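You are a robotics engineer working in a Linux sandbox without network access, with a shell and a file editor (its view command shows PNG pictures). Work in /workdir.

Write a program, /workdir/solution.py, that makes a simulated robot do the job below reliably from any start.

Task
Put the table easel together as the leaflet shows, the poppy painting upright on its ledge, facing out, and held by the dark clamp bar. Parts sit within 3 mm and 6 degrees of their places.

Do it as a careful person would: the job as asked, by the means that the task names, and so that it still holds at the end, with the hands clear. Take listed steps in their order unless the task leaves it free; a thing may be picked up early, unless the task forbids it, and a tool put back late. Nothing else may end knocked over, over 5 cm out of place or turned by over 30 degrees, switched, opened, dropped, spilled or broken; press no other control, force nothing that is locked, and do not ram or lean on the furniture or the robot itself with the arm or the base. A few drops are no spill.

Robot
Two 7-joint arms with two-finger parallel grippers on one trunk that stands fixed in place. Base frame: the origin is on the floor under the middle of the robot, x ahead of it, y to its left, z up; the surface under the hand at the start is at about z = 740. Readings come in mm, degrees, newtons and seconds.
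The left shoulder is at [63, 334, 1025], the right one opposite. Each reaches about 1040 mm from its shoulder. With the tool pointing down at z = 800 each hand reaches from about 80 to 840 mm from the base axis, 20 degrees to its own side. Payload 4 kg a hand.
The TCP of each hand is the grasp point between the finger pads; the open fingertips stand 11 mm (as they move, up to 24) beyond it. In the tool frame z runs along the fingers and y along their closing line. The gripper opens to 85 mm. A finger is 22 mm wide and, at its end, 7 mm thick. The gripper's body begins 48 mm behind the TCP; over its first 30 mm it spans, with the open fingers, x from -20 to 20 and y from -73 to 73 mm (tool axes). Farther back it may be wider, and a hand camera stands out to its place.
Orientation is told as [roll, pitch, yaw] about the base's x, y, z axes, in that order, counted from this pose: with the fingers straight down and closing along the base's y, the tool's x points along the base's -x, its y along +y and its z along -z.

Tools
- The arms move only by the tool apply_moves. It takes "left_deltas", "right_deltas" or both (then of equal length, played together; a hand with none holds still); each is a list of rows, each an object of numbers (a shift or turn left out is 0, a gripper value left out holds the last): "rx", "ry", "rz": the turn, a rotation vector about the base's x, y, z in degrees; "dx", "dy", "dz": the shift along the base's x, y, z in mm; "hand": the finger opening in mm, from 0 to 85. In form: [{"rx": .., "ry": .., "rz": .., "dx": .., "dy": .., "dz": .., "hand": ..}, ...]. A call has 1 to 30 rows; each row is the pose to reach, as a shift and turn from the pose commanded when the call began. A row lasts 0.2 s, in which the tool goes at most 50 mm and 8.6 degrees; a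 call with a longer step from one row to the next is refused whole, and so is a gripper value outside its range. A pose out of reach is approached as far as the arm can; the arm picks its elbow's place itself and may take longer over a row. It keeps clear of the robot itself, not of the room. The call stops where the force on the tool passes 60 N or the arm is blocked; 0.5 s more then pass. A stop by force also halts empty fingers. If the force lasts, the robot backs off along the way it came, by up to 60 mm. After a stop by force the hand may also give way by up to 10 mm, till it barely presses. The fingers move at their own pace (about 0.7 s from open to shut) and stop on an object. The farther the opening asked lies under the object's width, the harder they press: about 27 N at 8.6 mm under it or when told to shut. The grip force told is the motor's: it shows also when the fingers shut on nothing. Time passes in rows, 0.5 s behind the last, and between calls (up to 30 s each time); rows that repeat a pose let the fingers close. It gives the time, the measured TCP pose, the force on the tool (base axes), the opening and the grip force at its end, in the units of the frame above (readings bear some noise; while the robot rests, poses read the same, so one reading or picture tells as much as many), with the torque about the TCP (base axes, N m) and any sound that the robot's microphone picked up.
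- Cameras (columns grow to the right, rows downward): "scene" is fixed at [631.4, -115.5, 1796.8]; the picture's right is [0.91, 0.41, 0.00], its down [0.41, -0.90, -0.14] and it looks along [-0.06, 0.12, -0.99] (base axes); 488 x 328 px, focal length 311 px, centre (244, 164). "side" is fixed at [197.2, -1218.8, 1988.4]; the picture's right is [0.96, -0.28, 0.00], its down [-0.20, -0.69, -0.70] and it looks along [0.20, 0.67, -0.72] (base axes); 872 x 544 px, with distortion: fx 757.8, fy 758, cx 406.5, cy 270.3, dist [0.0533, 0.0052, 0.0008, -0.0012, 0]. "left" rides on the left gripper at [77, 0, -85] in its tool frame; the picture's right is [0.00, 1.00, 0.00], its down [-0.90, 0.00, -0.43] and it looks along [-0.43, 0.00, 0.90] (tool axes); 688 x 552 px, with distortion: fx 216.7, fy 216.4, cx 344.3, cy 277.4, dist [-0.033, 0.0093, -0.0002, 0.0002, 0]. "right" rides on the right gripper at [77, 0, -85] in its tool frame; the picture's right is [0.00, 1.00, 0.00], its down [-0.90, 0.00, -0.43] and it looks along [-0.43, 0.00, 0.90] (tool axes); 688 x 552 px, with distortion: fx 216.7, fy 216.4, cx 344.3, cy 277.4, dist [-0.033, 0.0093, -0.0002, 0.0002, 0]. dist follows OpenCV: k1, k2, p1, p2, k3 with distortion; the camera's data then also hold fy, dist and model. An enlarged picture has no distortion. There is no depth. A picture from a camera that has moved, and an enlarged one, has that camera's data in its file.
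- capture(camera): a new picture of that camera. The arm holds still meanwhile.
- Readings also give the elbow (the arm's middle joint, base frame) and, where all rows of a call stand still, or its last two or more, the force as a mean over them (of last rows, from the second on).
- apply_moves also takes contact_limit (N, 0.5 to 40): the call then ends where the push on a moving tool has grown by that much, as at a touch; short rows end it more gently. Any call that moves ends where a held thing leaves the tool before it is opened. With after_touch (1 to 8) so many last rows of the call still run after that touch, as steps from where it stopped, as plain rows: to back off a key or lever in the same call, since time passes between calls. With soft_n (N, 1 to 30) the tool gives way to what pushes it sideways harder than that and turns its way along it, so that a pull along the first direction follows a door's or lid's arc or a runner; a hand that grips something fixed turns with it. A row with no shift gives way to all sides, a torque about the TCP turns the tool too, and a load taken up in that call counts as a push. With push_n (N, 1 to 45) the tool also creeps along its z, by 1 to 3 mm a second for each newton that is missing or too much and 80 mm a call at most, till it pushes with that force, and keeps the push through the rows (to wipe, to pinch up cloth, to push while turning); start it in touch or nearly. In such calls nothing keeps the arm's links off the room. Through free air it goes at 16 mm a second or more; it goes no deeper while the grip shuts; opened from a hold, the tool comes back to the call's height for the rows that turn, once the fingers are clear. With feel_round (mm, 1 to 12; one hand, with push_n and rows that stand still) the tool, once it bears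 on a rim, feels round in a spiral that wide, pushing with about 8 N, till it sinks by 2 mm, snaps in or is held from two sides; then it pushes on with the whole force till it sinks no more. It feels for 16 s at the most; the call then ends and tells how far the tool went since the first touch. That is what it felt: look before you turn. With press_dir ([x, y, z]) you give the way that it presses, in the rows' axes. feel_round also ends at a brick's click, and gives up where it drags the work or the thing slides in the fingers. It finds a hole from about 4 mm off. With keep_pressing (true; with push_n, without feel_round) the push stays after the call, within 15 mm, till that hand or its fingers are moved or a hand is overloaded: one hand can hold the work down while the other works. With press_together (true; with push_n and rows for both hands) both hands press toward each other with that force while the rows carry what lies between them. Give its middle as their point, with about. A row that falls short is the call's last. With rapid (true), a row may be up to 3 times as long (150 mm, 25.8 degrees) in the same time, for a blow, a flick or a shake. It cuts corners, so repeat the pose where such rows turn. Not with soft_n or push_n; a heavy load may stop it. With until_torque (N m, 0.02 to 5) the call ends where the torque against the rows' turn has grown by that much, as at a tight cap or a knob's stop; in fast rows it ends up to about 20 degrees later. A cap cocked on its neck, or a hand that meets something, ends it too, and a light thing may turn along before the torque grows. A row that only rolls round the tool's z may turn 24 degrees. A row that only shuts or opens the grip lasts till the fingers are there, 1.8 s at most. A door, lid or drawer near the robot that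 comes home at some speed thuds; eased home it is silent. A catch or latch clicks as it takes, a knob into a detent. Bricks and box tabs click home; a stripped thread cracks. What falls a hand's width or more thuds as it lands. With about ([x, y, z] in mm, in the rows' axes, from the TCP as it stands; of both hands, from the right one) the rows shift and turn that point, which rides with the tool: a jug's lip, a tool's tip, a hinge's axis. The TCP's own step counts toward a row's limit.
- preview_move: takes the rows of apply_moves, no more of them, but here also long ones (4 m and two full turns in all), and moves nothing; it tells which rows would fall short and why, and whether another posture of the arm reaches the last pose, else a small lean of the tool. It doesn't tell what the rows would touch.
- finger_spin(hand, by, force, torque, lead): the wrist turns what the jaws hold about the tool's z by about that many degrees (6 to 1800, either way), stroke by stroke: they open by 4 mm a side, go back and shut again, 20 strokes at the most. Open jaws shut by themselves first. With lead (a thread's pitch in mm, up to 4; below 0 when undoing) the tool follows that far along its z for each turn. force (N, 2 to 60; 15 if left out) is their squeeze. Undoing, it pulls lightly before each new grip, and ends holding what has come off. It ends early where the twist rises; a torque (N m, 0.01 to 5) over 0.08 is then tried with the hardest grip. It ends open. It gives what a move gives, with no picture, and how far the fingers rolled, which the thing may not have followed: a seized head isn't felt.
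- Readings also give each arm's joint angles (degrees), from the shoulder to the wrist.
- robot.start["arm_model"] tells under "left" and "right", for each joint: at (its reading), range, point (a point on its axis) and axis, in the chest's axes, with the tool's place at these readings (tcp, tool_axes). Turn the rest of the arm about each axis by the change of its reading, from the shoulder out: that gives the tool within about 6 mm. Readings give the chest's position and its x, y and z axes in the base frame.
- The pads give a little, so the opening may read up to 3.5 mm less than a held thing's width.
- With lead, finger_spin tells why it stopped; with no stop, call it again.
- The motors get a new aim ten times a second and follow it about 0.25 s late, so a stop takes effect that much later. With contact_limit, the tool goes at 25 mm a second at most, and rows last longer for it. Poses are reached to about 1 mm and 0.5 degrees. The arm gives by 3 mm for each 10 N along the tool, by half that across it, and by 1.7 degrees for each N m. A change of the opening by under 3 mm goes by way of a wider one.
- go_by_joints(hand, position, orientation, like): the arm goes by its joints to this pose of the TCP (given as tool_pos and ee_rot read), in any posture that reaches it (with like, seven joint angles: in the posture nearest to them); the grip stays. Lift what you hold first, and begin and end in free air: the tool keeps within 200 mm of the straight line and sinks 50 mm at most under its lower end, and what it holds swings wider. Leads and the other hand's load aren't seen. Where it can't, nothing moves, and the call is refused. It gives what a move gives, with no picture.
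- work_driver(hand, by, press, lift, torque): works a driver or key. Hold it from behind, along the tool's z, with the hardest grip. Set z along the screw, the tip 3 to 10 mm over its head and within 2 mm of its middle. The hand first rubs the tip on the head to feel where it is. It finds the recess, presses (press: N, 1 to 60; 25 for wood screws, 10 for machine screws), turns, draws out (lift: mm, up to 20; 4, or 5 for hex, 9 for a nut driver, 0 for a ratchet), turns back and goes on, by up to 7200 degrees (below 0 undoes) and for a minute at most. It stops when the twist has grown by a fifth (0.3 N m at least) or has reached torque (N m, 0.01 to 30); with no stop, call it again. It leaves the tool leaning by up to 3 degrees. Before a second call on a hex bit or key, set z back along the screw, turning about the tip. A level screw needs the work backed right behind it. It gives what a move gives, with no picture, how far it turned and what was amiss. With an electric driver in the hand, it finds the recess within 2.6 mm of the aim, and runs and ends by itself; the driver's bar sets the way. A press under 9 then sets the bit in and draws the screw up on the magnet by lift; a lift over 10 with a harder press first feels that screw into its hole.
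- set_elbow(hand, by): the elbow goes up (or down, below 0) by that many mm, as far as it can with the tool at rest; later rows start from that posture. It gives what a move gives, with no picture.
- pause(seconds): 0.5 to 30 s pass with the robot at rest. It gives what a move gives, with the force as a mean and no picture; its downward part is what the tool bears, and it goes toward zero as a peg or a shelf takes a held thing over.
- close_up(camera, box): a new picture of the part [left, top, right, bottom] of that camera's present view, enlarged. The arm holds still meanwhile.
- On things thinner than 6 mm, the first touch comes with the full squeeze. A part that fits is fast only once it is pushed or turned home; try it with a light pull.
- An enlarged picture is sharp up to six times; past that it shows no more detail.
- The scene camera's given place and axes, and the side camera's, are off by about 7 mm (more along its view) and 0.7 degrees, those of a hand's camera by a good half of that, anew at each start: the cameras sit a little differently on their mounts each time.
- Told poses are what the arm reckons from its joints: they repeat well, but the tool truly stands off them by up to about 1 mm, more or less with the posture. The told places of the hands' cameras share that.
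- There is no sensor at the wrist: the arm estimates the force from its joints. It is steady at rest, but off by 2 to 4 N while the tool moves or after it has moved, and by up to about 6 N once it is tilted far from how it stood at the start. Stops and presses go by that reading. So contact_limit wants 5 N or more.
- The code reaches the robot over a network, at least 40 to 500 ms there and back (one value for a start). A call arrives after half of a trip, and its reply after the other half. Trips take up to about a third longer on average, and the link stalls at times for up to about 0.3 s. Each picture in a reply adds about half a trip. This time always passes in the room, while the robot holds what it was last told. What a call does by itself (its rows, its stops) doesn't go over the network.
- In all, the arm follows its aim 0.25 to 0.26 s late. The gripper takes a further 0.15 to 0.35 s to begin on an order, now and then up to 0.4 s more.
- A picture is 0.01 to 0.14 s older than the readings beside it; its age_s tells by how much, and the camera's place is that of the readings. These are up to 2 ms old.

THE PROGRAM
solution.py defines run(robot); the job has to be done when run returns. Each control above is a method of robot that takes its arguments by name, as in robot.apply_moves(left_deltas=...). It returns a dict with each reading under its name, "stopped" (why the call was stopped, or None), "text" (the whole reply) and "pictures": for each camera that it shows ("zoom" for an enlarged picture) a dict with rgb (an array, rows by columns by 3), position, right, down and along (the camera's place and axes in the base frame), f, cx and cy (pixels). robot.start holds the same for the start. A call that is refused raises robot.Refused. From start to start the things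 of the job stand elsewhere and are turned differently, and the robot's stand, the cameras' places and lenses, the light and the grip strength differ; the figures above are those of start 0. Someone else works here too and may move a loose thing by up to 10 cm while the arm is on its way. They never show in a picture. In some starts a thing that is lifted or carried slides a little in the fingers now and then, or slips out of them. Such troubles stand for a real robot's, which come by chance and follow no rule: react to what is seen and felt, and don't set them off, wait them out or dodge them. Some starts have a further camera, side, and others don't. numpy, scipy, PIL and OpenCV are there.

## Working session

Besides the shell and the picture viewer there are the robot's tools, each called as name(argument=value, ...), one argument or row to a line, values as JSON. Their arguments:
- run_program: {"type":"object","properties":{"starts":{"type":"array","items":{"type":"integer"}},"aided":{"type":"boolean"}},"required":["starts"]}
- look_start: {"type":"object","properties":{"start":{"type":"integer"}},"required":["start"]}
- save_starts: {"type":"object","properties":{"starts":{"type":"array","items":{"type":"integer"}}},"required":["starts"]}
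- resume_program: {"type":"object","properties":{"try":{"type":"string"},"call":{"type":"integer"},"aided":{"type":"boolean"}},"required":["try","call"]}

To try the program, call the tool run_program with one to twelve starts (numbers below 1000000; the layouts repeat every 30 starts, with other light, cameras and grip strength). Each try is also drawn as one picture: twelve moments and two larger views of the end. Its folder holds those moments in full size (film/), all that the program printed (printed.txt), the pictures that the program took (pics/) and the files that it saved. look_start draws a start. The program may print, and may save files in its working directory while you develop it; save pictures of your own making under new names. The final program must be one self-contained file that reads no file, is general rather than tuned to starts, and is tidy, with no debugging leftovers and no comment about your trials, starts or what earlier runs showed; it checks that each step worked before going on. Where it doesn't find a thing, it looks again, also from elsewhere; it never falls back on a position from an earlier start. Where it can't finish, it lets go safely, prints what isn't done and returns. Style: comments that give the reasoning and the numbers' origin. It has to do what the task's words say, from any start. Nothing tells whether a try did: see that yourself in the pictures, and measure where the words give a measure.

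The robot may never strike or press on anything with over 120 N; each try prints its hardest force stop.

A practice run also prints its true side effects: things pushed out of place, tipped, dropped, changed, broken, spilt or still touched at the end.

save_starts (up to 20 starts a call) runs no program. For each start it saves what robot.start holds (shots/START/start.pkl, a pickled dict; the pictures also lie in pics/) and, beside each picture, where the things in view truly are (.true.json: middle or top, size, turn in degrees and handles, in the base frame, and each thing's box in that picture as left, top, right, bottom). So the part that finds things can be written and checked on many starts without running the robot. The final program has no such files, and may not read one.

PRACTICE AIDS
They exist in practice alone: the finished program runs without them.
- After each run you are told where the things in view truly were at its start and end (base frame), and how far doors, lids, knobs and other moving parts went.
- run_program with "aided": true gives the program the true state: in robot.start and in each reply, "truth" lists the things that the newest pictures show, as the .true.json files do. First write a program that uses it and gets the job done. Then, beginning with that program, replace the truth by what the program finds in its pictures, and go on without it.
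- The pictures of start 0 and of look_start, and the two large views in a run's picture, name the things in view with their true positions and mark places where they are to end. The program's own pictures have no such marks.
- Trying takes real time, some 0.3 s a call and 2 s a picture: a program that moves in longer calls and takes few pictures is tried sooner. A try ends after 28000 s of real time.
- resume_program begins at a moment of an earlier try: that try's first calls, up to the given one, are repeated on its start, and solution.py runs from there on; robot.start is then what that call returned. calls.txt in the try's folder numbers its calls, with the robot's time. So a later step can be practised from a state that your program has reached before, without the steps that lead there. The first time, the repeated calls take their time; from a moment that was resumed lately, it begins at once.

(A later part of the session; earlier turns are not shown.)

```bash
cd /workdir && cat src/h_steps.py src/i_handling.py
```

```text
# ---------------------------------------------------------------------------
# The leaflet's steps: where each part belongs, and how it may be held on the way there
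# ---------------------------------------------------------------------------

SOCKET_Z, FOOT_Z = 38.0, 4.0  # the mouth and the floor of the base's sockets
TIP_Z, SHOULDER_Z = 258.0, 240.0  # on a post
HALF_TURNS = [np.eye(4), turn(z=180), turn(x=180), turn(y=180)]


def pinch(x, y, z, side, tilt, width):
    """A grasp: the tool closing along a part's x, with the middle of its fingertips' end at x, y, z.

    It leans out to one side by tilt, with the camera on that side.
    """
    return shift(x, y, z) @ turn(x=-side * tilt) @ turn(z=-90 * side) @ DOWN @ shift(z=-fingertip(width))


def width_in(shape, grasp):
    return round(np.ptp(shape.corners @ grasp[:3, 1]))


def plain_grasps(part):
    """Straight down on a lying part, from its middle outward: good enough to shift it."""
    order = np.argsort(np.abs(part.pose[2, :3]))
    first, second, up = np.eye(3)[order] * np.sign(part.pose[2, order[2]])
    for out, along in itertools.product(range(0, 105, 7), (first, -first, second, -second)):
        grasp = pose(np.c_[along, np.cross(along, up), -up], part.shape.middle + out * along - 3 * up)
        width = width_in(part.shape, grasp)
        if width < 70 and out <= max(7, np.ptp(part.shape.corners @ along) / 2 - 25):
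            yield grasp @ shift(z=-fingertip(width))


class Step:
    way = np.array([0.0, 0.0, -1.0])  # in which the part goes in, in the easel's axes
    side = None  # of the hand that has to do it, if only one can
    push = 8.0  # N, to bring it home
    hover = 30.0  # mm before its mouth, where it is first looked at
    # Where to try if it catches (mm, across its way): steps of a little less than the tightest joint's play.
    asides = 0.45 * np.array([(0, 0), (0, 0), (0, 0), (0, 1), (0, -1), (1, 0), (-1, 0),
                              (1, 1), (-1, -1), (1, -1), (-1, 1)])
    # Each kind of step also tells its depth (mm from the mouth to the seat), its marks (points of the part
    # by which its place is judged) and its sights (from where the other hand watches, best first: so far
    # round to its own side, and so high, in degrees).

    def __init__(self, bench, part, carriers):
        self.bench, self.part, self.carriers = bench, part, carriers
        self.title = part.name

    @property
    def rims(self):
        """How far short of its seat the part meets edges on which it may catch."""
        return [self.depth]

    def lying(self):
        return self.part.pose

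    def alike(self):
        """The poses that the part can't be told from."""
        return [self.part.pose]

    def direction(self):
        return self.bench.base.pose[:3, :3] @ self.way

    def short_of_seat(self, mm):
        return shift(*(-mm * self.direction())) @ self.seat()

    def lead_in(self):
        """The last poses of the carry."""
        return [self.short_of_seat(self.depth + self.hover)]

    def to_go(self):
        return gap(self.part.pose, self.seat())[:3] @ self.direction()

    def off(self, mm):
        """Distance and angle of the part from the pose so far short of its seat."""
        T = self.short_of_seat(mm)
        misses = apply(self.part.pose, self.marks) - apply(T, self.marks)
        return np.linalg.norm(misses, axis=1).max(), apart(T, self.part.pose)[1]

    def known(self):
        return all(each.pose is not None for each in [self.part, *self.carriers])

    def engaged(self):
        """Whether the part is so far in that it stays there by itself."""
        if not self.known():
            return False
        dist, angle = self.off(self.to_go())
        return self.to_go() < self.rims[0] - 4 and dist < 10 and angle < 15

    def seated(self):
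        """Sideways its joint holds it truer than a picture can tell, so the depth decides. The task allows 3 mm."""
        misses = apply(self.part.pose, self.marks) - apply(self.seat(), self.marks)
        return self.engaged() and np.abs(misses @ self.direction()).max() < 2.2


class PostStep(Step):
    depth, push = SOCKET_Z - FOOT_Z, 6.0
    marks = [(0, 0, 0), (0, 0, HOLE_Z)]
    sights = [(20, 30), (40, 40), (40, 55)]

    def __init__(self, bench, part, side):
        super().__init__(bench, part, [bench.base])
        self.side, self.title = side, ("right post", "left post")[side > 0]

    def seat(self):
        return self.bench.base.pose @ shift(0, self.side * POST_Y, FOOT_Z)

    def mouths(self):
        return apply(self.seat(), [(0, 0, self.depth)])

    def alike(self):
        return [self.part.pose @ S for S in HALF_TURNS[:2]]

    def grasps(self, side):
        """Lists of grasps; a later list is for when no grasp of an earlier one will do."""
        # Held at a slant, a lying post comes upright by half a turn of the wrist. The fingertips reach far
        # beyond its middle where battens lift it. Lying on a narrow side, it is taken the other way across.
        for yaw, width, beyond in ((90 - 90 * side, 20, 12), (90 - 90 * side, 20, 5), (-90, 14, 15), (-90, 14, 8)):
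            yield [turn(z=yaw) @ pinch(0, 11 * np.cos(np.radians(tilt)) - beyond, z, 1, tilt, width)
                   for z in (82, 100, 120) for tilt in (50, 45, 55, 40, 60)]


class PegStep(Step):
    depth, push, hover = 18.0, 4.0, 14.0
    marks = [(0, 0, 0)]
    sights = [(10, 25), (25, 30), (40, 45)]
    asides = 2.5 * Step.asides  # its round tip finds the hole from 1.5 mm off
    leans = (-25, 25)  # the peg is round: turned about its axis, the hand leans past the post

    def __init__(self, bench, part, post, side):
        super().__init__(bench, part, [post, bench.base])
        self.side, self.title = side, ("right peg", "left peg")[side > 0]
        self.way = np.array([0.0, -side, 0.0])

    @property
    def rims(self):
        return [self.depth - 5]  # a tip that catches is 2 mm in, and the post gives by 3 mm

    def seat(self):
        return self.carriers[0].pose @ shift(0, 7 * self.side, HOLE_Z) @ turn(z=90 - 90 * self.side)

    def mouths(self):
        return apply(self.seat(), [(0, 0, 0)])

    def lying(self):
        # The highlight on its brass pin blurs its tilt and height: it lies level.
        at, along = self.part.pose[:3, 3].copy(), self.part.pose[:3, 1]
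        on_board = self.bench.board.pose[2, 3] + 7
        if abs(at[2] - on_board) < 4:
            at[2] = on_board
        return shift(*at) @ turn(z=np.degrees(np.arctan2(-along[0], along[1])))

    def alike(self):
        return [self.lying() @ turn(y=-lean) for lean in self.leans]

    def grasps(self, side):
        yield [turn(y=lean) @ pinch(0, 12.3, -1.0, 1, 13, 14) for lean in self.leans]


class BarStep(Step):
    """A bar that goes over both posts, down to a height above their feet."""

    marks = [(0, -POST_Y, 0), (0, POST_Y, 0)]
    sights = [(10, 20), (25, 20), (45, 20), (65, 15), (80, 20), (40, 40)]

    def __init__(self, bench, part, height):
        super().__init__(bench, part, bench.posts)
        self.height, self.depth = height, TIP_Z - height

    @property
    def rims(self):
        return [height - self.height for height in (TIP_Z, SHOULDER_Z) if height > self.height]

    def short_of_seat(self, mm):
        left, right = (post.pose @ shift(z=self.height + mm) for post in self.carriers)
        up = self.bench.base.pose[:3, 2]
        back = unit(np.cross(left[:3, 3] - right[:3, 3], up))
        return pose(np.c_[back, np.cross(up, back), up], (left + right)[:3, 3] / 2)

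    def seat(self):
        return self.short_of_seat(0)

    def mouths(self):
        return np.array([apply(post.pose, (0, 0, TIP_Z)) for post in self.carriers])

    def alike(self):
        return [self.part.pose @ S for S in HALF_TURNS[:4 if self.part.shape is RAIL else 1]]

    def grasps(self, side):
        x, width = self.part.shape.middle[0], np.ptp(self.part.shape.corners[:, 0])
        if self.part.shape is LEDGE:
            # Low between the posts there is no room for the camera: the hand leans in from outside.
            for z in (4, 8):
                yield [pinch(x, side * y, z, side, tilt, width) for y, tilt in ((72, 30), (60, 30), (82, 25), (92, 20))]
        else:
            # High over a distant easel the arm only reaches with the hand leaning to its own side.
            for z in (2, 5):
                yield [pinch(x, way * y, z + 11 * np.sin(np.radians(tilt)), way, tilt, width)
                       for way, y, tilt in ((side, 0, 0), (-side, 0, 0), (side, 10, 12), (side, 20, 22),
                                            (side, 30, 0), (side, -25, 0), (side, -25, 12))]


class PaintingStep(Step):
    depth, push = 10.0, 4.0  # from the top of the ledge's lip
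    marks = [(0, 0, 0), (0, 0, 120)]
    sights = [(65, 35), (45, 45), (80, 45)]

    def __init__(self, bench, part):
        super().__init__(bench, part, [bench.ledge, *bench.posts])

    def seat(self):
        # Its foot just behind the lip and its top just before the posts: only so can the clamp's tab pass it.
        foot = apply(self.bench.ledge.pose, (-36.5, 0, 15))
        top = np.mean([apply(post.pose, (-15.7, 0, 201)) for post in self.bench.posts], 0)
        upright = levelled(shift(*foot) @ pose(self.bench.ledge.pose[:3, :3]), foot[2])
        back, _, up = apply(inv(upright), top)
        return upright @ turn(y=np.degrees(np.arctan2(back, up)))

    def seated(self):
        return self.off(0)[0] < 2.8  # nothing holds it sideways

    def lead_in(self):
        over = self.short_of_seat(self.depth + self.hover)
        return [shift(*-60 * self.bench.base.pose[:3, 0]) @ over, over]

    def mouths(self):
        return apply(self.seat(), [(0, -90, 10), (0, 90, 10)])

    def grasps(self, side):
        yield [pinch(0, 0, 98, way, tilt, 10) for way, tilt in ((side, 0), (-side, 0), (side, 15))]


def leaflet_steps(bench):
    sides = (1, -1)
    on_pegs = HOLE_Z + 7  # the pegs' heads are 14 mm thick
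    on_painting = on_pegs + 14 + 118  # the groove's floor, and the leaning painting
    return ([PostStep(bench, post, side) for post, side in zip(bench.posts, sides)]
            + [PegStep(bench, peg, post, side) for peg, post, side in zip(bench.pegs, bench.posts, sides)]
            + [BarStep(bench, bench.ledge, on_pegs), PaintingStep(bench, bench.painting),
               BarStep(bench, bench.clamp, on_painting), BarStep(bench, bench.rail, SHOULDER_Z)])


# ---------------------------------------------------------------------------
# Taking parts up and setting them down
# ---------------------------------------------------------------------------

LIFT = 45.0  # mm straight up, clear of the other parts


def finger_room(obstacles, opening, *poses):
    return min(room([(hand_shape(opening), np.eye(4))], T, obstacles, 5) for T in poses)


def way_in(obstacles, T, width):
    """The widest opening with which the fingers get round a part to the pose T, and their room; or None."""
    shut = finger_room(obstacles, width, T)
    for spare in (14, 9, 5) if shut > 0.5 else ():
        opened = finger_room(obstacles, width + spare, T, T @ shift(z=-20))
        if opened > 0.5:
            return width + spare, min(shut, opened)
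    return None


class Handling(Survey):
    def nearer_hand(self, step):
        return self.hands[int((step.side or (inv(self.base.pose) @ step.part.pose)[1, 3]) > 0)]

    def holds(self, hand, step):
        """Lists of ways to take the step's part that are clear here and on the way in: its pose, grasp, opening."""
        part = step.part
        obstacles = self.obstacles(hand, [part])
        poses = [part.pose] if step.engaged() else step.alike()
        for grasps in step.grasps(hand.side):
            options = []
            for (rank, grasp), P in itertools.product(enumerate(grasps), poses):
                width = width_in(part.shape, grasp)
                entry = (P @ grasp)[2, 2] < -0.55 and way_in(obstacles, P @ grasp, width)
                if entry:
                    way = [step.short_of_seat(mm) @ grasp for mm in np.linspace(0, step.depth + step.hover, 4)]
                    there = min(finger_room(obstacles, width, *way), finger_room(obstacles, width + 10, way[0]))
                    opening, here = entry
                    if there > 0.3:
                        options.append((min(here, 2) + there / 2 + opening / 6 - rank / 10, P, grasp, opening))
            if options:
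                yield [option[1:] for option in sorted(options, key=lambda option: -option[0])[:5]]

    def take(self, hand, part, grasp, opening):
        """From just before the grasp: goes in by feel and shuts the fingers."""
        T, width = part.pose @ grasp, width_in(part.shape, grasp)
        hand.move([T @ shift(z=-45)], opening)
        if not hand.feel_to(T):
            raise Setback("the fingers met something on their way")
        hand.grip(0)
        if abs(hand.opening - width) > 2.5:
            raise Setback(f"the fingers shut to {hand.opening:.0f} mm, not {width}")
        hand.load, hand.hold, hand.width = part, inv(grasp), hand.opening

    def lay(self, hand, P):
        """Sets the held part down by feel and lets go. It may settle otherwise than meant, so it is to be found anew."""
        part, T = hand.load, P @ inv(hand.hold)
        if self.travel(hand, [[shift(z=LIFT) @ T, T]]) is None:
            raise Setback("there is no way to set it down")
        hand.feel_to(T)
        self.withdraw(hand)
        self.lose(part)

    def set_aside(self, hand, step):
        """Shifts the step's part or turns it round, held wherever it is free, so that there is room for its grasp."""
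        part, start = step.part, step.lying()
        obstacles, middle = self.obstacles(hand, [part]), part.shape.middle
        offsets = [apply(turn(z=angle), (mm, 0, 0)) for mm in (12, 20, 35) for angle in range(0, 360, 45)]
        goal = None
        for offset, yaw in itertools.product([np.zeros(3)] + offsets, (0, 180) if part is self.ledge else (0,)):
            turned = start @ shift(*middle) @ turn(z=yaw) @ shift(*-middle)
            part.pose = shift(*0.7 * offset) @ turned  # the rest is to spare
            if room([(part.shape, np.eye(4))], shift(*offset[:2], 3) @ turned, obstacles) > 0.5:
                if any(self.holds(hand, step)):
                    goal = shift(*offset) @ turned
                    break
        part.pose = start
        log('aside', goal is not None and gap(start, goal))  #DEV
        for grasp in plain_grasps(part) if goal is not None else ():
            T, width = start @ grasp, width_in(part.shape, grasp)
            entry = way_in(obstacles, T, width)
            if entry and entry[0] > width + 5 and way_in(obstacles, goal @ grasp, width):
                paths = [[T @ shift(z=-60)] + swing(T, goal @ grasp, long_way) for long_way in (False, True)]
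                if self.travel(hand, paths, entry[0]) is not None:
                    self.take(hand, part, grasp, entry[0])
                    hand.move([shift(z=LIFT) @ hand.aim], pace=0.3)
                    self.lay(hand, goal)
                    return True
        return False

    def approach(self, hand, step):
        """Goes to just before a grasp from which the arm can do the whole step. Gives that hold, or None."""
        obstacles = self.obstacles(hand, [step.part])
        for holds in self.holds(hand, step):
            plans = []
            for (P, grasp, opening), long_way in itertools.product(holds, (False, True)):
                T, seated, lead_in = P @ grasp, step.seat() @ grasp, [Q @ grasp for Q in step.lead_in()]
                movers = [(hand_shape(width_in(step.part.shape, grasp)), np.eye(4)), (step.part.shape, inv(grasp))]
                carry = self.route(hand, movers, shift(z=LIFT) @ T, lead_in[0], obstacles, long_way)
                carry = [T] if step.engaged() else carry and carry + lead_in
                if carry:
                    plans.append(([T @ shift(z=-60), T, *carry, seated, seated @ shift(z=-60)], P, grasp, opening))
            k = self.travel(hand, [plan[0] for plan in plans], holds[0][2])
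            log('grasp', step.title, len(holds), len(plans), k)  #DEV
            if k is not None:
                return plans[k][1:]
        return None

    def reach_for(self, step):
        """Brings the nearer hand, or else the other, to just before a grasp. Gives that hand and its hold."""
        part = step.part
        nearer = self.nearer_hand(step)
        # The leaflet's room is a cautious guess, but where the part lies it can't be.
        farthest = apply(inv(self.board.pose) @ part.pose, part.shape.corners)[:, 0].max()
        for hand in [nearer] if step.side else [nearer, self.other(nearer)]:
            for self.leaflet_back in sorted({0, max(0, farthest + 25 - LEAFLET.corners[:, 0].min())}):
                self.park(self.other(hand))
                hold = self.approach(hand, step)
                if hold:
                    return hand, hold
        self.park(self.other(nearer))
        if not any(self.holds(nearer, step)) and self.set_aside(nearer, step):
            raise Setback("it had to be set aside first")
        raise Setback("there is no way to take it")

    def pick(self, step):
        """Takes the step's part, after a look from close by. Gives the hand that has it."""
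        part = step.part
        hand, (P, grasp, opening) = self.reach_for(step)
        views = [self.view(hand, apply(P, part.shape.corners), 15)]
        seen = locate(views, Guess(part.shape, P, doubt(P, 0.7, 0.5, 2), part.shape.middle), self.things([part]))
        DEV.show('pick')  #DEV
        DEV.compare(part, seen, 'pick')  #DEV
        if seen.support < SEEN:
            self.lose(part)
            raise Setback("it no longer lies where it was seen")
        part.pose = seen.pose
        if step.engaged():
            self.take(hand, part, grasp, opening)
        else:
            part.pose = part.origin = min(step.alike(), key=lambda Q: sum(apart(P, Q)))
            self.take(hand, part, grasp, opening)
            hand.move([shift(z=LIFT) @ hand.aim], pace=0.3)
        return hand

    def withdraw(self, hand):
        """Lets go of what the fingers are shut on, and backs away if they are near anything."""
        hand.load = None
        if hand.reading("gripper_force") > 5 or hand.opening < 3:
            hand.grip(min(85, hand.opening + 10))
        if room(hand.movers(), hand.at, self.obstacles(hand)) < 20:
            hand.move([hand.aim @ shift(z=-60)], pace=0.4)
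```

```bash
cd /workdir && cat src/j_work.py; cat src/dev_rec.py; cat tools/build.py tools/replay.py tools/sub.py tools/f.sh
```

```text
# ---------------------------------------------------------------------------
# Fitting parts, checking them, and getting over setbacks
# ---------------------------------------------------------------------------

TRIES = 8  # at one step
# How a part may have slid between the pads (tool axes): turned about their closing line, and shifted.
SLIDES = np.array([shift(x, 0, z) @ turned for turned in (turn(y=angle) for angle in range(-30, 31))
                   for x in range(-8, 9, 2) for z in range(-6, 15, 2)])


def shows_poppies(view, T):
    """Whether the front of a painting at T has blooms, redder than its canvas, above its middle. Its back is plain."""
    y, z = np.meshgrid(np.arange(-70, 71, 2), np.arange(25, 106, 2))
    rgb = view.colours(view.project(apply(T, np.dstack([np.full(y.shape, -5), y, z])))[0])
    redness = (rgb[..., 0] - rgb[..., 1]) / (rgb[..., 0] + rgb[..., 1] + 20)
    blooms = redness > np.median(redness) + 0.06
    log('poppies', blooms.mean(), z[blooms].mean() if blooms.any() else None)  #DEV
    return blooms.mean() > 0.02 and z[blooms].mean() > PAINTING.middle[2]


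class Work(Handling):
    def standing(self, part):
        """What is known of a part of the easel before another look at it: each has some play."""
        if part is self.base:
            return Guess(BASE, part.pose, [2, 2, 0.1, *LEVEL, 1], BASE.middle)
        if part.shape is POST:
            return Guess(POST, part.pose, [1, 1, 0.1, 0.7, 0.7, 1], np.zeros(3))
        return Guess(part.shape, part.pose, [2] * 6, np.zeros(3))

    def in_fingers(self, hand, T):
        """What is known of a held part: it can slide between the pads, and turn about their closing line."""
        pads = inv(T) @ hand.pads
        closing = np.abs(pads[:3, 1]) > 0.7
        return Guess(hand.load.shape, T, np.r_[np.where(closing, 1, 4), np.where(closing, 5, 1)], pads[:3, 3])

    def make_out(self, views, guesses, candidates=()):
        """Finds parts (each with its guess; the first may be at a candidate pose) singly, then all at once.

        So the cameras' errors cancel between them. Notes the poses of those seen, and gives those that
        aren't there; of any but the first, too little may show to tell.
        """
        for part, guess in guesses.items():
            seen = locate(views, guess, self.things([part]), candidates)
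            part.pose, candidates = seen.pose if seen.support > SEEN else guess.pose, ()
        sightings = fit(views, [guess._replace(pose=part.pose) for part, guess in guesses.items()],
                        self.things(guesses), 2)
        DEV.show('measure')  #DEV
        missing = []
        for k, (part, seen) in enumerate(zip(guesses, sightings)):
            DEV.compare(part, seen, f'  moved {gap(guesses[part].pose, seen.pose)}')  #DEV
            if seen.support > SEEN and seen.samples > 20:
                part.pose = seen.pose
            else:
                part.pose = guesses[part].pose
                missing += [part] * (k == 0 or int(seen.samples) > 60)
        for part in guesses:
            if part.fitted:
                part.place = inv(levelled(self.base.pose, self.board.pose[2, 3])) @ part.pose
        return missing

    def measure(self, hand, step, watchers):
        """Finds the held part and what it is to go on in the same pictures."""
        part, expected = hand.load, hand.at @ hand.hold
        views = [self.view(each, step.mouths(), 35) for each in watchers]
        views.append(self.view(watchers[-1], np.vstack([step.mouths(), apply(expected, part.shape.corners)]), 70))
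        guesses = {part: self.in_fingers(hand, expected), **{each: self.standing(each) for each in step.carriers}}
        for each in self.make_out(views, guesses, hand.pads @ SLIDES @ inv(hand.pads) @ expected):
            raise Setback(f"the {each.name} isn't to be seen where it should be")
        log('  rel', gap(step.seat(), part.pose))  #DEV
        hand.hold = inv(hand.at) @ part.pose

    def steady(self, hand):
        """Holds the base by the foot on the hand's side: pushed sideways, it slides at 2 N."""
        foot = self.base.pose @ shift(y=101 * hand.side) @ turn(z=90)
        obstacles = self.obstacles(hand)
        grips = [foot @ pinch(0, 58 * end, 12, end, tilt, 22) for end in (1, -1) for tilt in (25, 15)]
        grips = [T for T in grips if finger_room(obstacles, 45, T) > 4]
        k = self.travel(hand, [[T @ shift(z=-50), T] for T in grips], 45)
        if k is None:
            return False
        if not hand.feel_to(grips[k]):
            raise Setback("the steadying hand met something")
        hand.grip(0)
        return True

    def watch(self, hand, step):
        """Brings the other hand to where it sees the joint. Gives the hands whose cameras do."""
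        other = self.other(hand)
        sights = [(azimuth, elevation) for round_by, elevation in step.sights
                  for azimuth in (180 + round_by * hand.side, -round_by * hand.side)]
        if step.part.shape is PEG and self.steady(other):
            return [hand, other]
        return [hand, other] if self.face(other, step.mouths().mean(0) + (0, 0, 10), sights, 220) else [hand]

    def ease_in(self, hand, step, rim, watchers):
        """Brings the part past an edge that it meets rim mm short of its seat. Gives the aim's allowance.

        The base slides under the least drag, so a part that bears on the edge is lifted, looked at
        again and tried a little to the side. Going 4.5 mm too far presses with 7 N or so.
        """
        way = step.direction()
        across = np.array([self.base.pose[:3, 0], np.cross(way, self.base.pose[:3, 0])])
        # Friction leaves the arm some tenths of a mm off its aim, alike in like moves.
        allowance = gap(hand.at @ hand.hold, hand.aim @ hand.hold)
        for k, aside in enumerate(step.asides):
            allowance[:3] -= allowance[:3] @ way * way
            aside = np.r_[aside @ across, 0, 0, 0]
            hand.play([moved(step.short_of_seat(rim + mm), allowance + aside) @ inv(hand.hold)
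                       for mm in (4, 2, 0.5, -1, -2.5, -4.5, -4.5)])
            miss = gap(step.short_of_seat(rim), hand.at @ hand.hold)
            log('  peck', k, aside[:3], miss)  #DEV
            if miss[:3] @ way > 1.8:
                return allowance + aside
            allowance -= 0.4 * (miss - aside)
            hand.play([shift(*(-mm * way)) @ hand.aim for mm in (4, 9, 9)])
            if k % 5 == 1:
                self.measure(hand, step, watchers)
        raise Setback("it catches on an edge")

    def insert(self, hand, step, watchers):
        allowance = np.zeros(6)
        for rim in [rim for rim in step.rims if rim < step.to_go() + 2]:
            if step.to_go() > rim + 8:
                hand.feel_to(moved(step.short_of_seat(rim + 4), allowance) @ inv(hand.hold))
            allowance = self.ease_in(hand, step, rim, watchers)
        hand.feel_to(moved(step.short_of_seat(-1), allowance) @ inv(hand.hold))
        hand.press(step.direction(), step.push)

    def inspect(self, step, views):
        """Looks for the step's part, let go, in its place or on the way there, and notes whether it is home."""
        part = step.part
        guesses = {part: Guess(part.shape, step.seat(), [2] * 6, np.zeros(3)),
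                   **{each: self.standing(each) for each in [self.base, *step.carriers]}}
        way = [step.short_of_seat(mm) @ turn(x=roll) for mm in np.arange(0, step.depth, 2) for roll in range(-4, 5)]
        if part in self.make_out(views, guesses, way):
            self.lose(part)
        elif step.seated():
            part.place = inv(levelled(self.base.pose, self.board.pose[2, 3])) @ part.pose
        log('INSPECT', step.title, DEV.rec.n, part.pose is not None and (gap(step.seat(), part.pose), step.seated()))  #DEV
        self.settle()

    def check_easel(self, current=None):
        """Looks the easel over from both sides of its front: what has been fitted, and the current step's part."""
        whole = apply(self.base.pose, box(-60, 40, -112, 112, 0, 262))
        views = []
        for hand in [hand for hand in self.hands if not hand.load]:
            self.park(self.other(hand))
            for rounds in ((60, 70, 80), (30, 0, -30)):
                sights = [(180 - round_by * hand.side, elevation) for elevation in (25, 35, 50) for round_by in rounds]
                if self.face(hand, whole.mean(0), sights, 320, (90, -90, 0), 25):
                    views.append(self.view(hand, whole, 20))
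        seen = locate(views, self.standing(self.base), self.things([self.base]))
        if seen.support < SEEN:
            self.lose(self.base)
            raise Setback("the easel isn't to be seen where it stood")
        self.base.pose = seen.pose
        self.settle()
        done = [step for step in self.steps if step.part.fitted]
        missing = self.make_out(views, {part: self.standing(part) for part in [self.base] + [step.part for step in done]})
        log('CHECK', [(step.title, bool(step.seated()), round(float(step.to_go()), 1), round(float(step.off(0)[0]), 1)) for step in done])  #DEV
        for step in [step for step in done if step.part in missing or not step.seated()]:
            step.part.place = None
            if step.part in missing:
                self.lose(step.part)
        self.settle()
        if current and all(each.pose is not None for each in current.carriers):
            self.inspect(current, views)
        if self.painting.fitted and not any(shows_poppies(view, self.painting.pose) for view in views):
            raise Setback("the poppies don't show upright from the front")

    def find_front(self, hand):
        """The painting's shape is alike from both sides: a look at one tells which it is."""
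        self.park(self.other(hand))
        for T in (facing_robot(self.painting.pose) @ half for half in HALF_TURNS[:2]):
            ahead = np.degrees(np.arctan2(-T[1, 0], -T[0, 0]))
            sights = [(ahead + round_by, elevation) for elevation in (45, 55) for round_by in (0, 30, -30)]
            if self.face(hand, apply(T, PAINTING.middle), sights, 260):
                view = self.view(hand, apply(T, PAINTING.corners), 20)
                seen = locate([view], Guess(PAINTING, T, [1] * 6, PAINTING.middle), self.things([self.painting]))
                DEV.show('front')  #DEV
                if seen.support < SEEN:
                    break
                if shows_poppies(view, seen.pose):
                    self.painting.pose = T
                    return
        self.lose(self.painting)
        raise Setback("its poppies aren't to be seen")

    def put_in(self, step):
        part = step.part
        if part.pose is None or self.base.pose is None:
            raise Setback("it isn't to be found")
        hand = next((each for each in self.hands if each.load is part), None)
        if hand is None:
            self.free_hands(keep=False)
            if part is self.painting and not step.engaged():
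                self.find_front(self.nearer_hand(step))
            hand = self.pick(step)
        engaged = step.engaged()
        way = step.lead_in() + [step.short_of_seat(mm) for mm in (step.depth, 5)]
        if not engaged and self.travel(hand, [[T @ inv(hand.hold) for T in way]]) is None:
            raise Setback("there is no way to its place")
        self.leaflet_back = 0
        watchers = self.watch(hand, step)
        self.measure(hand, step, watchers)
        if not engaged:
            if finger_room(self.obstacles(hand), round(hand.opening), *(T @ inv(hand.hold) for T in way)) < 0:
                raise Setback("it has slid too far in the fingers")
            hand.move([step.short_of_seat(step.depth + 6) @ inv(hand.hold)], pace=0.2)
            self.measure(hand, step, watchers)
        self.insert(hand, step, watchers)
        self.measure(hand, step, watchers)
        if not step.engaged():
            raise Setback("it didn't go in")
        for each in watchers:
            self.withdraw(each)
        places = np.vstack([apply(T, part.shape.corners) for T in (step.seat(), part.pose)])
        self.focus = places.mean(0)
        self.inspect(step, [self.view(each, places, 60) for each in watchers])
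        if not part.fitted:
            raise Setback("it isn't home")

    def free_hands(self, keep):
        """Backs the hands off. A part that is still held loose is put back where it came from, unless it is kept."""
        for hand in sorted(self.hands, key=lambda hand: hand.load is not None):
            step = next((step for step in self.steps if step.part is hand.load), None)
            if hand.has_lost_load():
                self.withdraw(hand)
                self.lose(step.part)
            elif step is None or step.engaged():
                self.withdraw(hand)
            else:
                inside = step.depth + step.hover - step.to_go() if step.known() else 0
                if inside > 5 and step.off(step.to_go())[0] < 30:
                    hand.move([shift(*-inside * step.direction()) @ hand.at], pace=0.2)
                if not keep:
                    self.park(self.other(hand))
                    self.lay(hand, step.part.origin)

    def recover(self, step, keep):
        """Finds out anew how things stand: in the easel if the trouble was there, and on the table."""
        part = step.part
        self.free_hands(keep)
        where = self.focus if part.pose is None else apply(part.pose, part.shape.middle)
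        if self.base.pose is not None and where is not None and not part.fitted:
            if np.linalg.norm((where - self.base.pose[:3, 3])[:2]) < 105:
                self.check_easel(None if any(hand.load for hand in self.hands) else step)
        if self.base.pose is None or not (part.fitted or step.engaged()):
            self.find_missing(where)

    def assemble(self):
        self.survey()
        setbacks, unsure = collections.Counter(), False
        while True:
            waiting = [step for step in self.steps if not step.part.fitted]
            step = (waiting or self.steps[-1:])[0]
            try:
                if unsure:
                    self.recover(step, keep=setbacks[step] % 2)  # every other time with a new grasp
                elif waiting:
                    self.put_in(step)
                else:
                    self.check_easel()
                    if all(step.part.fitted for step in self.steps):
                        return
                unsure = False
            except (Setback, self.robot.Refused) as trouble:
                print(f"The {step.title}: {trouble}.")
                setbacks[step] += 1
                unsure = True
                if setbacks[step] == TRIES:
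                    raise Setback(f"{TRIES} tries at the {step.title} came to nothing") from trouble

    def stand_back(self):
        """Lets go of everything and takes the hands away, as far as each can."""
        with contextlib.suppress(Setback, self.robot.Refused):
            self.free_hands(keep=False)
        for hand in self.hands:
            with contextlib.suppress(Setback, self.robot.Refused):
                self.park(hand)


def run(robot):
    work = Work(robot)
    try:
        work.assemble()
        print("The easel is together, and all its parts were seen in their places.")
    except (Setback, robot.Refused) as trouble:
        undone = [step.title for step in work.steps if not step.part.fitted] or ["the last check"]
        print(f"Not done: {', '.join(undone)} ({trouble}).")
    work.stand_back()
import pickle, time, os, sys, traceback
np.set_printoptions(precision=2, suppress=True, linewidth=220)
class DEV:
    draw = None
    last = None
    @staticmethod
    def fitted(views, guesses, others, sightings, H):
        DEV.last = (views, guesses, others, sightings, H, [v.camera for v in views], [v.jitter for v in views])
    @staticmethod
    def show(tag):
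        if DEV.draw: DEV.draw(tag)
    @staticmethod
    def compare(part, seen=None, tag=''):
        if part.pose is None: print(tag, part.name, 'NOT FOUND'); return
        T = seen.pose if seen else part.pose
        c = apply(T, part.shape.middle)
        cands = [t for t in (DEV.rec.truth or []) if t['name'].endswith(part.name)]
        t = min(cands, key=lambda t: np.linalg.norm(c - t['centre']), default=None)
        print(tag, part.name, c, rotvec(T[:3, :3]), seen and (round(float(seen.support), 2), int(seen.samples)), 'err', t and c - t['centre'])
    @staticmethod
    def scene(views, bench):
        if DEV.draw:
            DEV.last = (views, [Guess(s, T, 0, 0) for s, T in bench.things()], [], [Sighting(T, 0, 0) for s, T in bench.things()], None, [v.camera for v in views], None)
            DEV.draw('scene')
def log(*a, **k): print(*a, **k)
class Rec:
    def __init__(s, robot, old=None):
        s.robot = robot; s.Refused = robot.Refused; s.old = old
        s.start = old['calls'][0][2] if old else robot.start
        s.n = 0; s.states = {}; s.state = old['state'] if old else None; s.h = 'left'
        if RESUME and not old:
            s.state = pickle.load(open(RESUME[0] + '/states.pkl', 'rb'))[RESUME[1]]
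            s.start = {**s.state['start'], **{k: v for k, v in s.start.items() if k not in ('pictures', 'arm_model')}}
        if s.state: s.n = s.state['n']; s.states[s.n] = s.state
        s.calls = [('start', {}, s.start)]; s.truth = s.start.get('truth')
        DEV.rec = s
    def __getattr__(s, name):
        def call(**kw):
            if s.old:
                if len(s.calls) >= len(s.old['calls']): raise SystemExit('log ends')
                n0, kw0, r = s.old['calls'][len(s.calls)]
                if n0 != name: raise SystemExit(f'replay differs at {s.n+1}: {n0} / {name}')
            else:
                try: r = getattr(s.robot, name)(**kw)
                except s.Refused as e: r = str(e)
            s.calls.append((name, kw, r))
            if isinstance(r, str): print('   REFUSED', name, r); raise s.Refused(r)
            s.n += 1
            s.truth = r.get('truth') or s.truth
            if 'fall short' in r.get('text', '') and name == 'preview_move': print('   PREVIEW', r['text'][:200])
            if 'clock' in r:
                h = kw.get('hand') or ('left' if 'left_deltas' in kw else 'right' if 'right_deltas' in kw else s.h); s.h = h
                extra = [l for l in r['text'].split('\n') if not l.startswith(('left_', 'right_', 'chest', 'clock', 'left joints', 'right joints'))]
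                print(f'   #{s.n} t={r["clock"]} {h[0]}', name[:5], r[h+'_tool_pos'], r[h+'_ee_rot'], 'F', r[h+'_contact_force'], 'o', r[h+'_opening'], r[h+'_gripper_force'], 'J', [int(a) for a in r[h+'_joint angles']], {k: v for k, v in kw.items() if k in ('contact_limit', 'push_n', 'soft_n')} or '', *extra)
            return r
        return call
def _checkpoint(w):
    start = {**DEV.rec.start, **w.hands[0].readings, 'pictures': {k: DEV.rec.start['pictures'][k] for k in ('left', 'right')}}
    DEV.rec.states[DEV.rec.n] = dict(n=DEV.rec.n, start=start, parts=[(None if p.pose is None else p.pose.copy(), p.place) for p in w.parts],
        hands=[(h.mount, h.aim, h.load and w.parts.index(h.load), h.hold) for h in w.hands])
    print('CHECKPOINT', DEV.rec.n, 'cpu', round(time.process_time()))
_survey, _put_in = Work.survey, Work.put_in
def _dev_survey(w):
    st = DEV.rec.state
    if not st:
        _survey(w); _checkpoint(w); return
    for p, (T, f) in zip(w.parts, st['parts']): p.pose, p.place = T, (f if np.ndim(f) else inv(st["parts"][1][0]) @ T if f else None)
    for h, (m, a, l, hold) in zip(w.hands, st['hands']): h.mount, h.aim, h.load, h.hold = m, a, l and w.parts[l], hold
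def _dev_put_in(w, step, **k):
    _put_in(w, step, **k); _checkpoint(w)
    if STOP and step.title.startswith(STOP): raise SystemExit
Work.survey, Work.put_in = _dev_survey, _dev_put_in
_run = run
def run(robot):
    offline = 'offline' in vars(type(robot))
    rec = Rec(robot, robot.offline if offline else None)
    t0 = time.time()
    real = sys.stdout
    if not offline: sys.stdout = open('dev.txt', 'w')
    try: _run(rec)
    except SystemExit as e: print(e)
    except Exception: traceback.print_exc(file=sys.stdout)
    finally:
        print('cpu', round(time.process_time()), 'real', round(time.time() - t0))
        if not offline:
            for name, data in (('log.pkl', dict(calls=rec.calls, state=rec.state)), ('states.pkl', rec.states)):
                with open(name, 'wb') as f: pickle.dump(data, f)
            sys.stdout.close(); sys.stdout = real
            print(''.join(l for l in open('dev.txt') if l.startswith(('The ', 'cpu', 'Not', 'Trace')))[-500:])
import sys,glob,re,os
# [STOP=title] build.py [final | dev [run call]]
src=''.join(open(f).read() for f in sorted(glob.glob('/workdir/src/[a-z]_*.py')))
if len(sys.argv)>1 and sys.argv[1]=='final':
    src=''.join(l for l in src.splitlines(True) if '#DEV' not in l).rstrip()+'\n'
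else:
    res=(glob.glob(f'/workdir/runs/{sys.argv[2]}*')[0],int(sys.argv[3])) if len(sys.argv)>3 else None
    if os.environ.get('EXTRA'): src+=open(os.environ['EXTRA']).read()
    src+=f'\nRESUME={res!r}\nSTOP={os.environ.get("STOP")!r}\n'+open('/workdir/src/dev_rec.py').read()
if __name__=='__main__':
    compile(src,'solution.py','exec'); open('/workdir/solution.py','w').write(src)
# replay.py runprefix [from=call] [tags...]: replays a logged run offline with the present sources; draws the tagged fits to v/
import sys
args=sys.argv[1:]
exec(open('/workdir/tools/dev.py').read())
folder=(glob.glob(f'/workdir/runs/{args[0]}') or glob.glob(f'/workdir/runs/{args[0]}*'))[0]
if 'own' in args:
    exec(open(folder+'/solution.py').read()); RESUME=STOP=None
for f in glob.glob('/workdir/v/r_*.png'): os.remove(f)
def draw(tag):
    if not any(tag.startswith(a) or a=='all' for a in args[1:]): return
    views,guesses,others,sightings,H,cams,jit=DEV.last
    ims=[]
    for v,c in zip(views,cams):
        old=v.camera; v.camera=c
        ims.append(overlay(v,[(g.shape,s.pose) for g,s in zip(guesses,sightings)],others,1,f'{DEV.rec.n} {tag}'))
        v.camera=old
    mont(ims,2 if len(ims)!=3 else 3,f'/workdir/v/r_{DEV.rec.n:03d}_{tag}.png')
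DEV.draw=draw
LOG=pickle.load(open(folder+'/log.pkl','rb'))
for a in args:
    if a.startswith('from='):
        states=pickle.load(open(folder+'/states.pkl','rb'))
        n=max(k for k in states if k<=int(a[5:])); k=LOG['state']['n'] if LOG['state'] else 0; i=1
        while k<n: k+=not isinstance(LOG['calls'][i][2],str); i+=1
        LOG=dict(calls=[('start',{},states[n]['start'])]+LOG['calls'][i:],state=states[n])
class Off:
    offline=LOG
    class Refused(Exception): pass
run(Off())
def sub(p,a,b):
    p='/workdir/src/'+p; s=open(p).read(); assert s.count(a)==1,(p,a,s.count(a)); open(p,'w').write(s.replace(a,b))
def span(p,a,z,b):
    s=open('/workdir/src/'+p).read(); i=s.index(a); sub(p,s[i:s.index(z,i)],b)
#!/bin/bash
sed 's/J \[[^]]*\]//; s/; the commanded.*//; s/np.float64//g; s/array//g; s/np\.//g; s/  */ /g' | cut -c1-${1:-180}
```

```bash
cd /workdir && ls runs/030_start5*/ | head -20; grep -n "^The \|INSPECT\|CHECK\|^grasp" runs/030_start5*/dev.txt | bash tools/f.sh 330 | head -70
```

```text
calls.txt
dev.txt
film
film.png
log.pkl
pics
printed.txt
solution.py
states.pkl
97:CHECKPOINT 48 cpu 71
100:grasp left post 5 10 5
127:INSPECT left post 79 (([0.06, 0.01, 0.45, 0.09, 0.03, 0.03]), True_)
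128:CHECKPOINT 79 cpu 81
135:grasp right post 5 10 1
162:INSPECT right post 114 (([-0.2 , -0.88, 0.8 , -0.15, -0.08, 1.25]), True_)
163:CHECKPOINT 114 cpu 89
168:grasp left peg 2 4 0
204:INSPECT left peg 152 (([ 0.36, 0.34, -0.37, -2.88, 3.38, 1.07]), True_)
205:CHECKPOINT 152 cpu 95
210:grasp right peg 2 4 2
246:INSPECT right peg 190 (([-1.53, -3.42, -1.26, 4.36, -0.22, 1.5 ]), False_)
247:The right peg: it isn't home.
261:CHECK [('left post', True, 0.5, 0.7), ('right post', True, 0.9, 0.9), ('left peg', True, 0.4, 0.7)]
265:INSPECT right peg 209 (([ 0.22, -1.09, -0.94, 3.56, -1.92, -2.14]), True_)
267:grasp ledge 3 6 0
302:INSPECT ledge 240 (([-0.05, 0.44, -0.51, 0.17, -2.64, -0.51]), True_)
303:CHECKPOINT 240 cpu 127
309:grasp painting 3 6 4
345:INSPECT painting 275 (([ 1.22, -0.71, 0.55, -0.1 , -0.08, -0.09]), True_)
346:CHECKPOINT 275 cpu 140
351:grasp clamp bar 5 10 2
412:The clamp bar: it catches on an edge.
429:CHECK [('left post', True, 0.4, 2.9), ('right post', True, 0.4, 1.5), ('left peg', True, -2.1, 2.3), ('right peg', True, 2.0, 2.1), ('ledge', True, -0.9, 1.6), ('painting', True, 0.8, 1.5)]
541:grasp left post 4 8 None
542:The left post: there is no way to take it.
555:CHECK [('right post', True, 0.4, 1.5), ('left peg', False, 119.6, 119.6), ('right peg', True, 2.0, 2.1), ('ledge', False, -1.0, 100.8), ('painting', True, 0.7, 1.7)]
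558:INSPECT left post 406 False
762:The left post: it isn't to be found.
1026:The left post: it isn't to be found.
1285:The left post: it isn't to be found.
1544:The left post: it isn't to be found.
1808:The left post: it isn't to be found.
2072:The left post: it isn't to be found.
2310:The left post: it isn't to be found.
```

```bash
cd /workdir && sed -n 346,432p runs/030_start5*/dev.txt | bash tools/f.sh 200
```

```text
CHECKPOINT 275 cpu 140
 #276 t=569.1 r apply [530.1, -69.2, 1076.6] [9.8, -13.8, 87.7] F [0.0, 1.4, -2.2] o 20.3 0.0 
 #278 t=573.1 r apply [442.3, -405.2, 1088.0] [0.0, 0.2, 89.9] F [-1.7, -0.6, -3.9] o 20.3 0.0 
 #279 t=575.3 r apply [442.3, -405.1, 1087.8] [0.0, 0.2, 89.9] F [-1.0, -0.8, -4.1] o 85.1 0.0 
 #281 t=582.0 l apply [614.9, 215.0, 840.3] [-0.3, -0.5, 114.0] F [-1.0, 1.7, 1.3] o 58.4 0.0 
grasp clamp bar 5 10 2
pick clamp bar [615.08 216.74 764.32] [-0.16 -0.05 23.92] (1.0, 268) err [1.08 0.74 1.32]
 #283 t=584.0 l apply [614.5, 216.9, 825.4] [-0.3, -0.5, 114.1] F [-1.7, 0.3, 3.4] o 58.4 0.1 
 #284 t=586.8 l apply [614.7, 217.0, 780.5] [0.1, -0.2, 114.1] F [0.8, 1.6, 3.3] o 58.4 0.1 {'contact_limit': 10}
 #285 t=588.8 l apply [614.6, 217.1, 780.7] [0.1, -0.2, 114.0] F [0.3, 2.4, 3.2] o 44.0 42.8 
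 #286 t=591.2 l apply [614.8, 217.3, 825.1] [-0.1, -0.1, 114.0] F [-0.1, -0.7, -1.2] o 44.0 41.9 
 #288 t=597.2 l apply [515.9, -32.7, 1064.1] [-0.3, -0.2, 90.2] F [-0.7, 0.7, 1.8] o 44.0 42.1 
 #290 t=602.1 r apply [384.5, -147.7, 1009.7] [-37.0, -0.2, 154.8] F [1.3, -4.3, -1.6] o 85.1 0.0 
 moved [-0.18 -0.08 0.14 -0.05 -0.47 -0.13] clamp bar [ 515.74 -32.71 1048.26] [ 0.15 -0.76 0.07] (0.98, 414) err [0.74 1.29 1.26]
 moved [ 0.14 0.48 -0.06 0.28 -0.06 -1.4 ] post [523.85 26.1 881.65] [-0.36 -0.69 -1.3 ] (0.98, 128) err [-0.15 1.1 0.65]
 moved [ 0.18 0.51 -0.14 0.24 -0.07 0.83] post [523.88 -94.63 881.66] [ 0.06 -0.69 -0.03] (1.0, 152) err [-0.12 0.37 0.66]
 rel [-1.16 1.39 87.19 0.15 -0.76 0.06]
 #294 t=606.3 l apply [516.8, -33.5, 1040.4] [0.2, -0.3, 90.1] F [-0.8, 0.8, 3.2] o 44.0 42.2 
 moved [ 0.18 0.05 -0.53 -0.06 -0.39 0.04] clamp bar [ 516.63 -33.42 1023.89] [ 0.19 -0.66 0.02] (0.96, 443) err [0.63 1.58 0.89]
 moved [-0.11 0.67 -0.01 -0.85 0.5 0.52] post [524.85 28.68 881.61] [-1.21 -0.2 -0.77] (0.98, 74) err [0.85 3.68 0.61]
 moved [ 0.52 0.2 -0.1 0.03 -0.09 0.31] post [524.2 -94.51 881.56] [ 0.09 -0.78 0.28] (1.0, 131) err [0.2 0.49 0.56]
 rel [-1.2 -1.18 62.88 0.18 -0.66 0.66]
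 #298 t=610.2 l apply [517.3, -31.0, 1029.6] [0.9, -0.1, 89.1] F [0.0, 0.4, 2.4] o 44.0 42.8 
 peck 0 [0. 0. 0.] [-0.51 0.58 -4.98 -0.01 0.04 -0.08]
 #299 t=611.5 l apply [517.3, -31.3, 1020.1] [0.9, -0.1, 89.1] F [-1.4, 1.2, 2.5] o 44.0 41.8 {'contact_limit': 10}
 #300 t=613.7 l apply [518.1, -32.9, 1015.1] [0.6, 0.7, 89.2] F [0.8, 1.5, 7.1] o 44.0 42.6 
 peck 0 [0. 0. 0.] [ 0.26 -1.47 -1.45 -0.82 -0.25 -0.06]
 #301 t=615.1 l apply [517.9, -31.4, 1020.6] [0.9, -0.1, 89.1] F [0.0, 0.9, 0.0] o 44.0 42.4 
 #302 t=617.2 l apply [517.8, -32.5, 1015.6] [0.8, 0.2, 89.5] F [0.1, 2.1, 6.3] o 44.0 42.8 
 peck 1 [0. 0. 0.] [-0.12 -0.83 -0.97 -0.31 -0.06 0.24]
 #303 t=618.6 l apply [518.2, -31.9, 1020.9] [1.0, -0.5, 89.5] F [0.1, -0.5, -0.3] o 44.0 42.2 
 moved [ 0.05 -0.15 -0.03 -0.26 0.18 0.07] clamp bar [ 517.87 -31.88 1004.38] [ 0.13 0.31 -0.51] (0.98, 558) err [0.87 1.12 0.38]
 moved [-0. 0.1 -0. -0.12 0.09 0.15] post [525.04 29.04 881.61] [-1.33 -0.11 -0.61] (1.0, 32) err [1.04 4.04 0.61]
 moved [ 0.1 0.19 -0.03 -0.04 0.11 -0.15] post [524.55 -94.23 881.53] [ 0.05 -0.67 0.13] (1.0, 95) err [0.55 1.77 0.53]
 rel [-0.48 -0.13 43.29 0.13 0.31 0.03]
 #307 t=622.4 l apply [519.1, -31.3, 1015.7] [0.5, 0.0, 89.5] F [0.8, 0.1, 5.8] o 44.0 42.8 
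 peck 2 [0. 0. 0.] [ 0.89 -0.17 -0.85 -0.38 -0.18 0.2 ]
 #308 t=623.8 l apply [518.6, -31.1, 1020.8] [0.8, -0.9, 89.5] F [-0.4, 2.3, 1.2] o 44.0 42.6 
 #309 t=625.9 l apply [518.8, -31.4, 1015.3] [0.5, -0.1, 89.5] F [-0.3, 1.0, 6.0] o 44.0 42.6 
 peck 3 [-0. -0.45 0. ] [ 0.59 -0.23 -1.25 -0.28 -0.18 0.2 ]
 #310 t=627.3 l apply [518.2, -30.7, 1021.3] [0.8, -0.9, 89.5] F [-0.4, 0.4, 0.0] o 44.0 42.2 
 #311 t=629.5 l apply [518.0, -31.1, 1016.5] [0.7, -0.9, 89.1] F [0.0, 0.6, 8.4] o 44.0 42.7 
 peck 4 [0. 0.45 0. ] [-0.29 0.37 -0.07 0.53 0.01 -0.2 ]
 #312 t=630.8 l apply [517.9, -30.6, 1021.3] [1.0, -1.0, 89.1] F [-0.1, 0.8, -0.5] o 44.0 42.2 
 #313 t=633.0 l apply [518.3, -31.2, 1016.5] [0.7, -0.9, 89.1] F [-0.8, 0.4, 6.9] o 44.0 42.9 
 peck 5 [ 0.45 -0. 0. ] [ 0.01 0.27 -0.07 0.53 0.01 -0.2 ]
 #314 t=634.4 l apply [518.3, -30.9, 1020.5] [1.0, -1.0, 89.1] F [0.0, 0.7, -0.9] o 44.0 42.6 
 #315 t=636.5 l apply [517.9, -30.9, 1016.4] [0.6, -0.9, 89.1] F [0.4, 0.5, 6.2] o 44.0 42.1 
 peck 6 [-0.45 0. 0. ] [-0.35 0.57 -0.16 0.52 -0.09 -0.2 ]
 #316 t=637.9 l apply [517.9, -31.4, 1020.4] [1.0, -1.0, 89.1] F [0.5, 0.6, -0.9] o 44.0 42.5 
 moved [-0.04 0.17 0.18 -0.41 0.04 0.04] clamp bar [ 517.54 -31.01 1004.06] [ 0.22 0.35 -0.87] (0.99, 551) err [0.54 0.99 0.06]
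 moved [ 0.05 0.09 -0. -0.15 0.11 0.17] post [525.33 29.46 881.6 ] [-1.48 -0. -0.44] (1.0, 38) err [1.33 4.46 0.6 ]
 moved [ 0.14 0.14 -0.04 -0.04 0.01 0.05] post [524.72 -94.01 881.5 ] [ 0.01 -0.66 0.17] (1.0, 95) err [0.72 0.99 0.5 ]
 rel [-1.13 0.28 43. 0.22 0.35 -0.21]
 #320 t=641.8 l apply [518.9, -31.6, 1016.6] [0.7, -0.9, 89.1] F [-1.3, 0.9, 8.3] o 44.0 42.3 
 peck 7 [ 0.45 -0.45 0. ] [ 0.22 -0.46 0.23 0.11 0.05 -0.02]
 #321 t=643.1 l apply [518.9, -31.5, 1020.5] [1.0, -1.0, 89.1] F [-0.4, 1.4, -0.7] o 44.0 42.5 
 #322 t=645.3 l apply [518.8, -30.6, 1016.6] [0.7, -0.9, 89.1] F [-0.4, 0.8, 6.4] o 44.0 42.6 
 peck 8 [-0.45 0.45 0. ] [ 0.12 0.54 0.23 0.11 0.05 -0.02]
 #323 t=646.7 l apply [518.0, -30.3, 1020.3] [1.0, -1.0, 89.1] F [-0.3, 0.3, -0.2] o 44.0 42.5 
 #324 t=648.8 l apply [519.0, -31.2, 1016.4] [0.7, -0.9, 89.1] F [-0.1, 1.9, 8.2] o 44.0 42.0 
 peck 9 [0.45 0.45 0. ] [ 0.32 -0.06 0.03 0.11 0.05 -0.02]
 #325 t=650.2 l apply [518.9, -30.3, 1020.6] [1.0, -1.0, 89.1] F [-0.7, 1.3, 0.7] o 44.0 42.7 
 #326 t=652.4 l apply [518.1, -31.5, 1016.6] [0.6, -0.9, 89.1] F [0.1, 1.1, 8.4] o 44.0 42.4 
 peck 10 [-0.45 -0.45 0. ] [-0.54 -0.36 0.24 0.11 -0.05 -0.02]
 #327 t=653.7 l apply [518.0, -31.3, 1020.7] [1.0, -1.0, 89.1] F [0.1, -0.1, -0.2] o 44.0 42.9 
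The clamp bar: it catches on an edge.
 #328 t=655.5 l apply [518.0, -31.2, 1020.9] [1.0, -1.0, 89.1] F [0.1, -0.3, 1.0] o 54.1 0.0 
 #329 t=657.9 l apply [519.4, -31.8, 1080.6] [1.0, -1.0, 89.1] F [-1.5, 0.6, 2.0] o 54.1 0.1 
 #331 t=662.3 l apply [440.4, 405.9, 1088.2] [-0.2, -0.1, 135.0] F [0.2, -0.2, 3.0] o 54.1 0.1 
 #332 t=664.3 l apply [440.4, 405.9, 1088.1] [-0.2, -0.2, 135.0] F [-0.2, 0.0, 2.7] o 85.1 0.0 
 #334 t=668.3 r apply [399.2, -252.0, 951.5] [-42.1, 0.0, 170.0] F [1.8, -2.6, -5.6] o 85.1 0.1 
 #337 t=675.7 r apply [397.4, -192.4, 1043.0] [17.0, 0.2, -59.9] F [0.4, -2.5, -3.2] o 85.1 0.1 
 #340 t=679.5 r apply [442.1, -405.3, 1087.6] [0.1, 0.0, -44.9] F [-0.6, -2.6, -2.9] o 85.1 0.0 
 #342 t=684.8 l apply [398.3, 182.3, 951.5] [41.9, 0.1, -170.5] F [-0.3, 1.2, 2.1] o 85.1 0.1 
 #345 t=691.3 l apply [320.1, -10.2, 1043.3] [17.0, -0.3, -120.2] F [0.4, 2.5, 2.0] o 85.1 0.0 
 moved [-0.15 -0.06 -0.03 0.07 0.07 -0. ] base [524.95 -35.29 767.19] [ 0.07 0.07 -0.02] (0.94, 950) err [-0.05 0.71 0.19]
 moved [ 1.29 0.35 -0.01 -0.13 -0.49 0.39] post [525.17 29.84 881.57] [-1.6 -0.5 -0.05] (0.33, 195) err [1.17 4.84 0.57]
 moved [-0.3 0.21 -0.01 0.5 -0.29 -0.57] post [523.44 -95.16 881.47] [ 0.51 -0.95 -0.4 ] (0.71, 174) err [-0.56 -0.16 0.47]
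 moved [0. 0. 0. 0. 0. 0.] peg [524.97 32.39 815.36] [-9.4 2. -3.36] (0.0, 0) err [-0.03 -0.61 2.36]
 moved [0. 0. 0. 0. 0. 0.] peg [ 525.04 -103.59 813.98] [ -3.15 -5.48 178.35] (0.0, 0) err [0.04 1.41 0.98]
 moved [-0.01 -0.53 0.02 0.41 -0.67 -0.09] ledge [508.47 -34.73 833.71] [ 0.13 -3.38 -0.01] (0.77, 984) err [-0.53 0.27 -0.29]
 moved [-0.43 -0.72 -0.15 0.15 -0.01 -0.02] painting [497.92 -35.65 893.54] [ 0.05 9.13 -0.02] (0.96, 920) err [-0.08 0.35 0.54]
CHECK [('left post', True, 0.4, 2.9), ('right post', True, 0.4, 1.5), ('left peg', True, -2.1, 2.3), ('right peg', True, 2.0, 2.1), ('ledge', True, -0.9, 1.6), ('painting', True, 0.8, 1.5)]
poppies 0.3095156303675713 71.20199778024417
 #348 t=704.3 l apply [434.3, 46.3, 1054.8] [0.1, -0.2, 90.1] F [-1.2, 0.7, 2.4] o 85.1 0.0 
 #351 t=707.7 l apply [545.0, 47.1, 1062.3] [0.1, -0.3, 90.1] F [-1.8, 1.0, 2.5] o 85.1 0.1 
```

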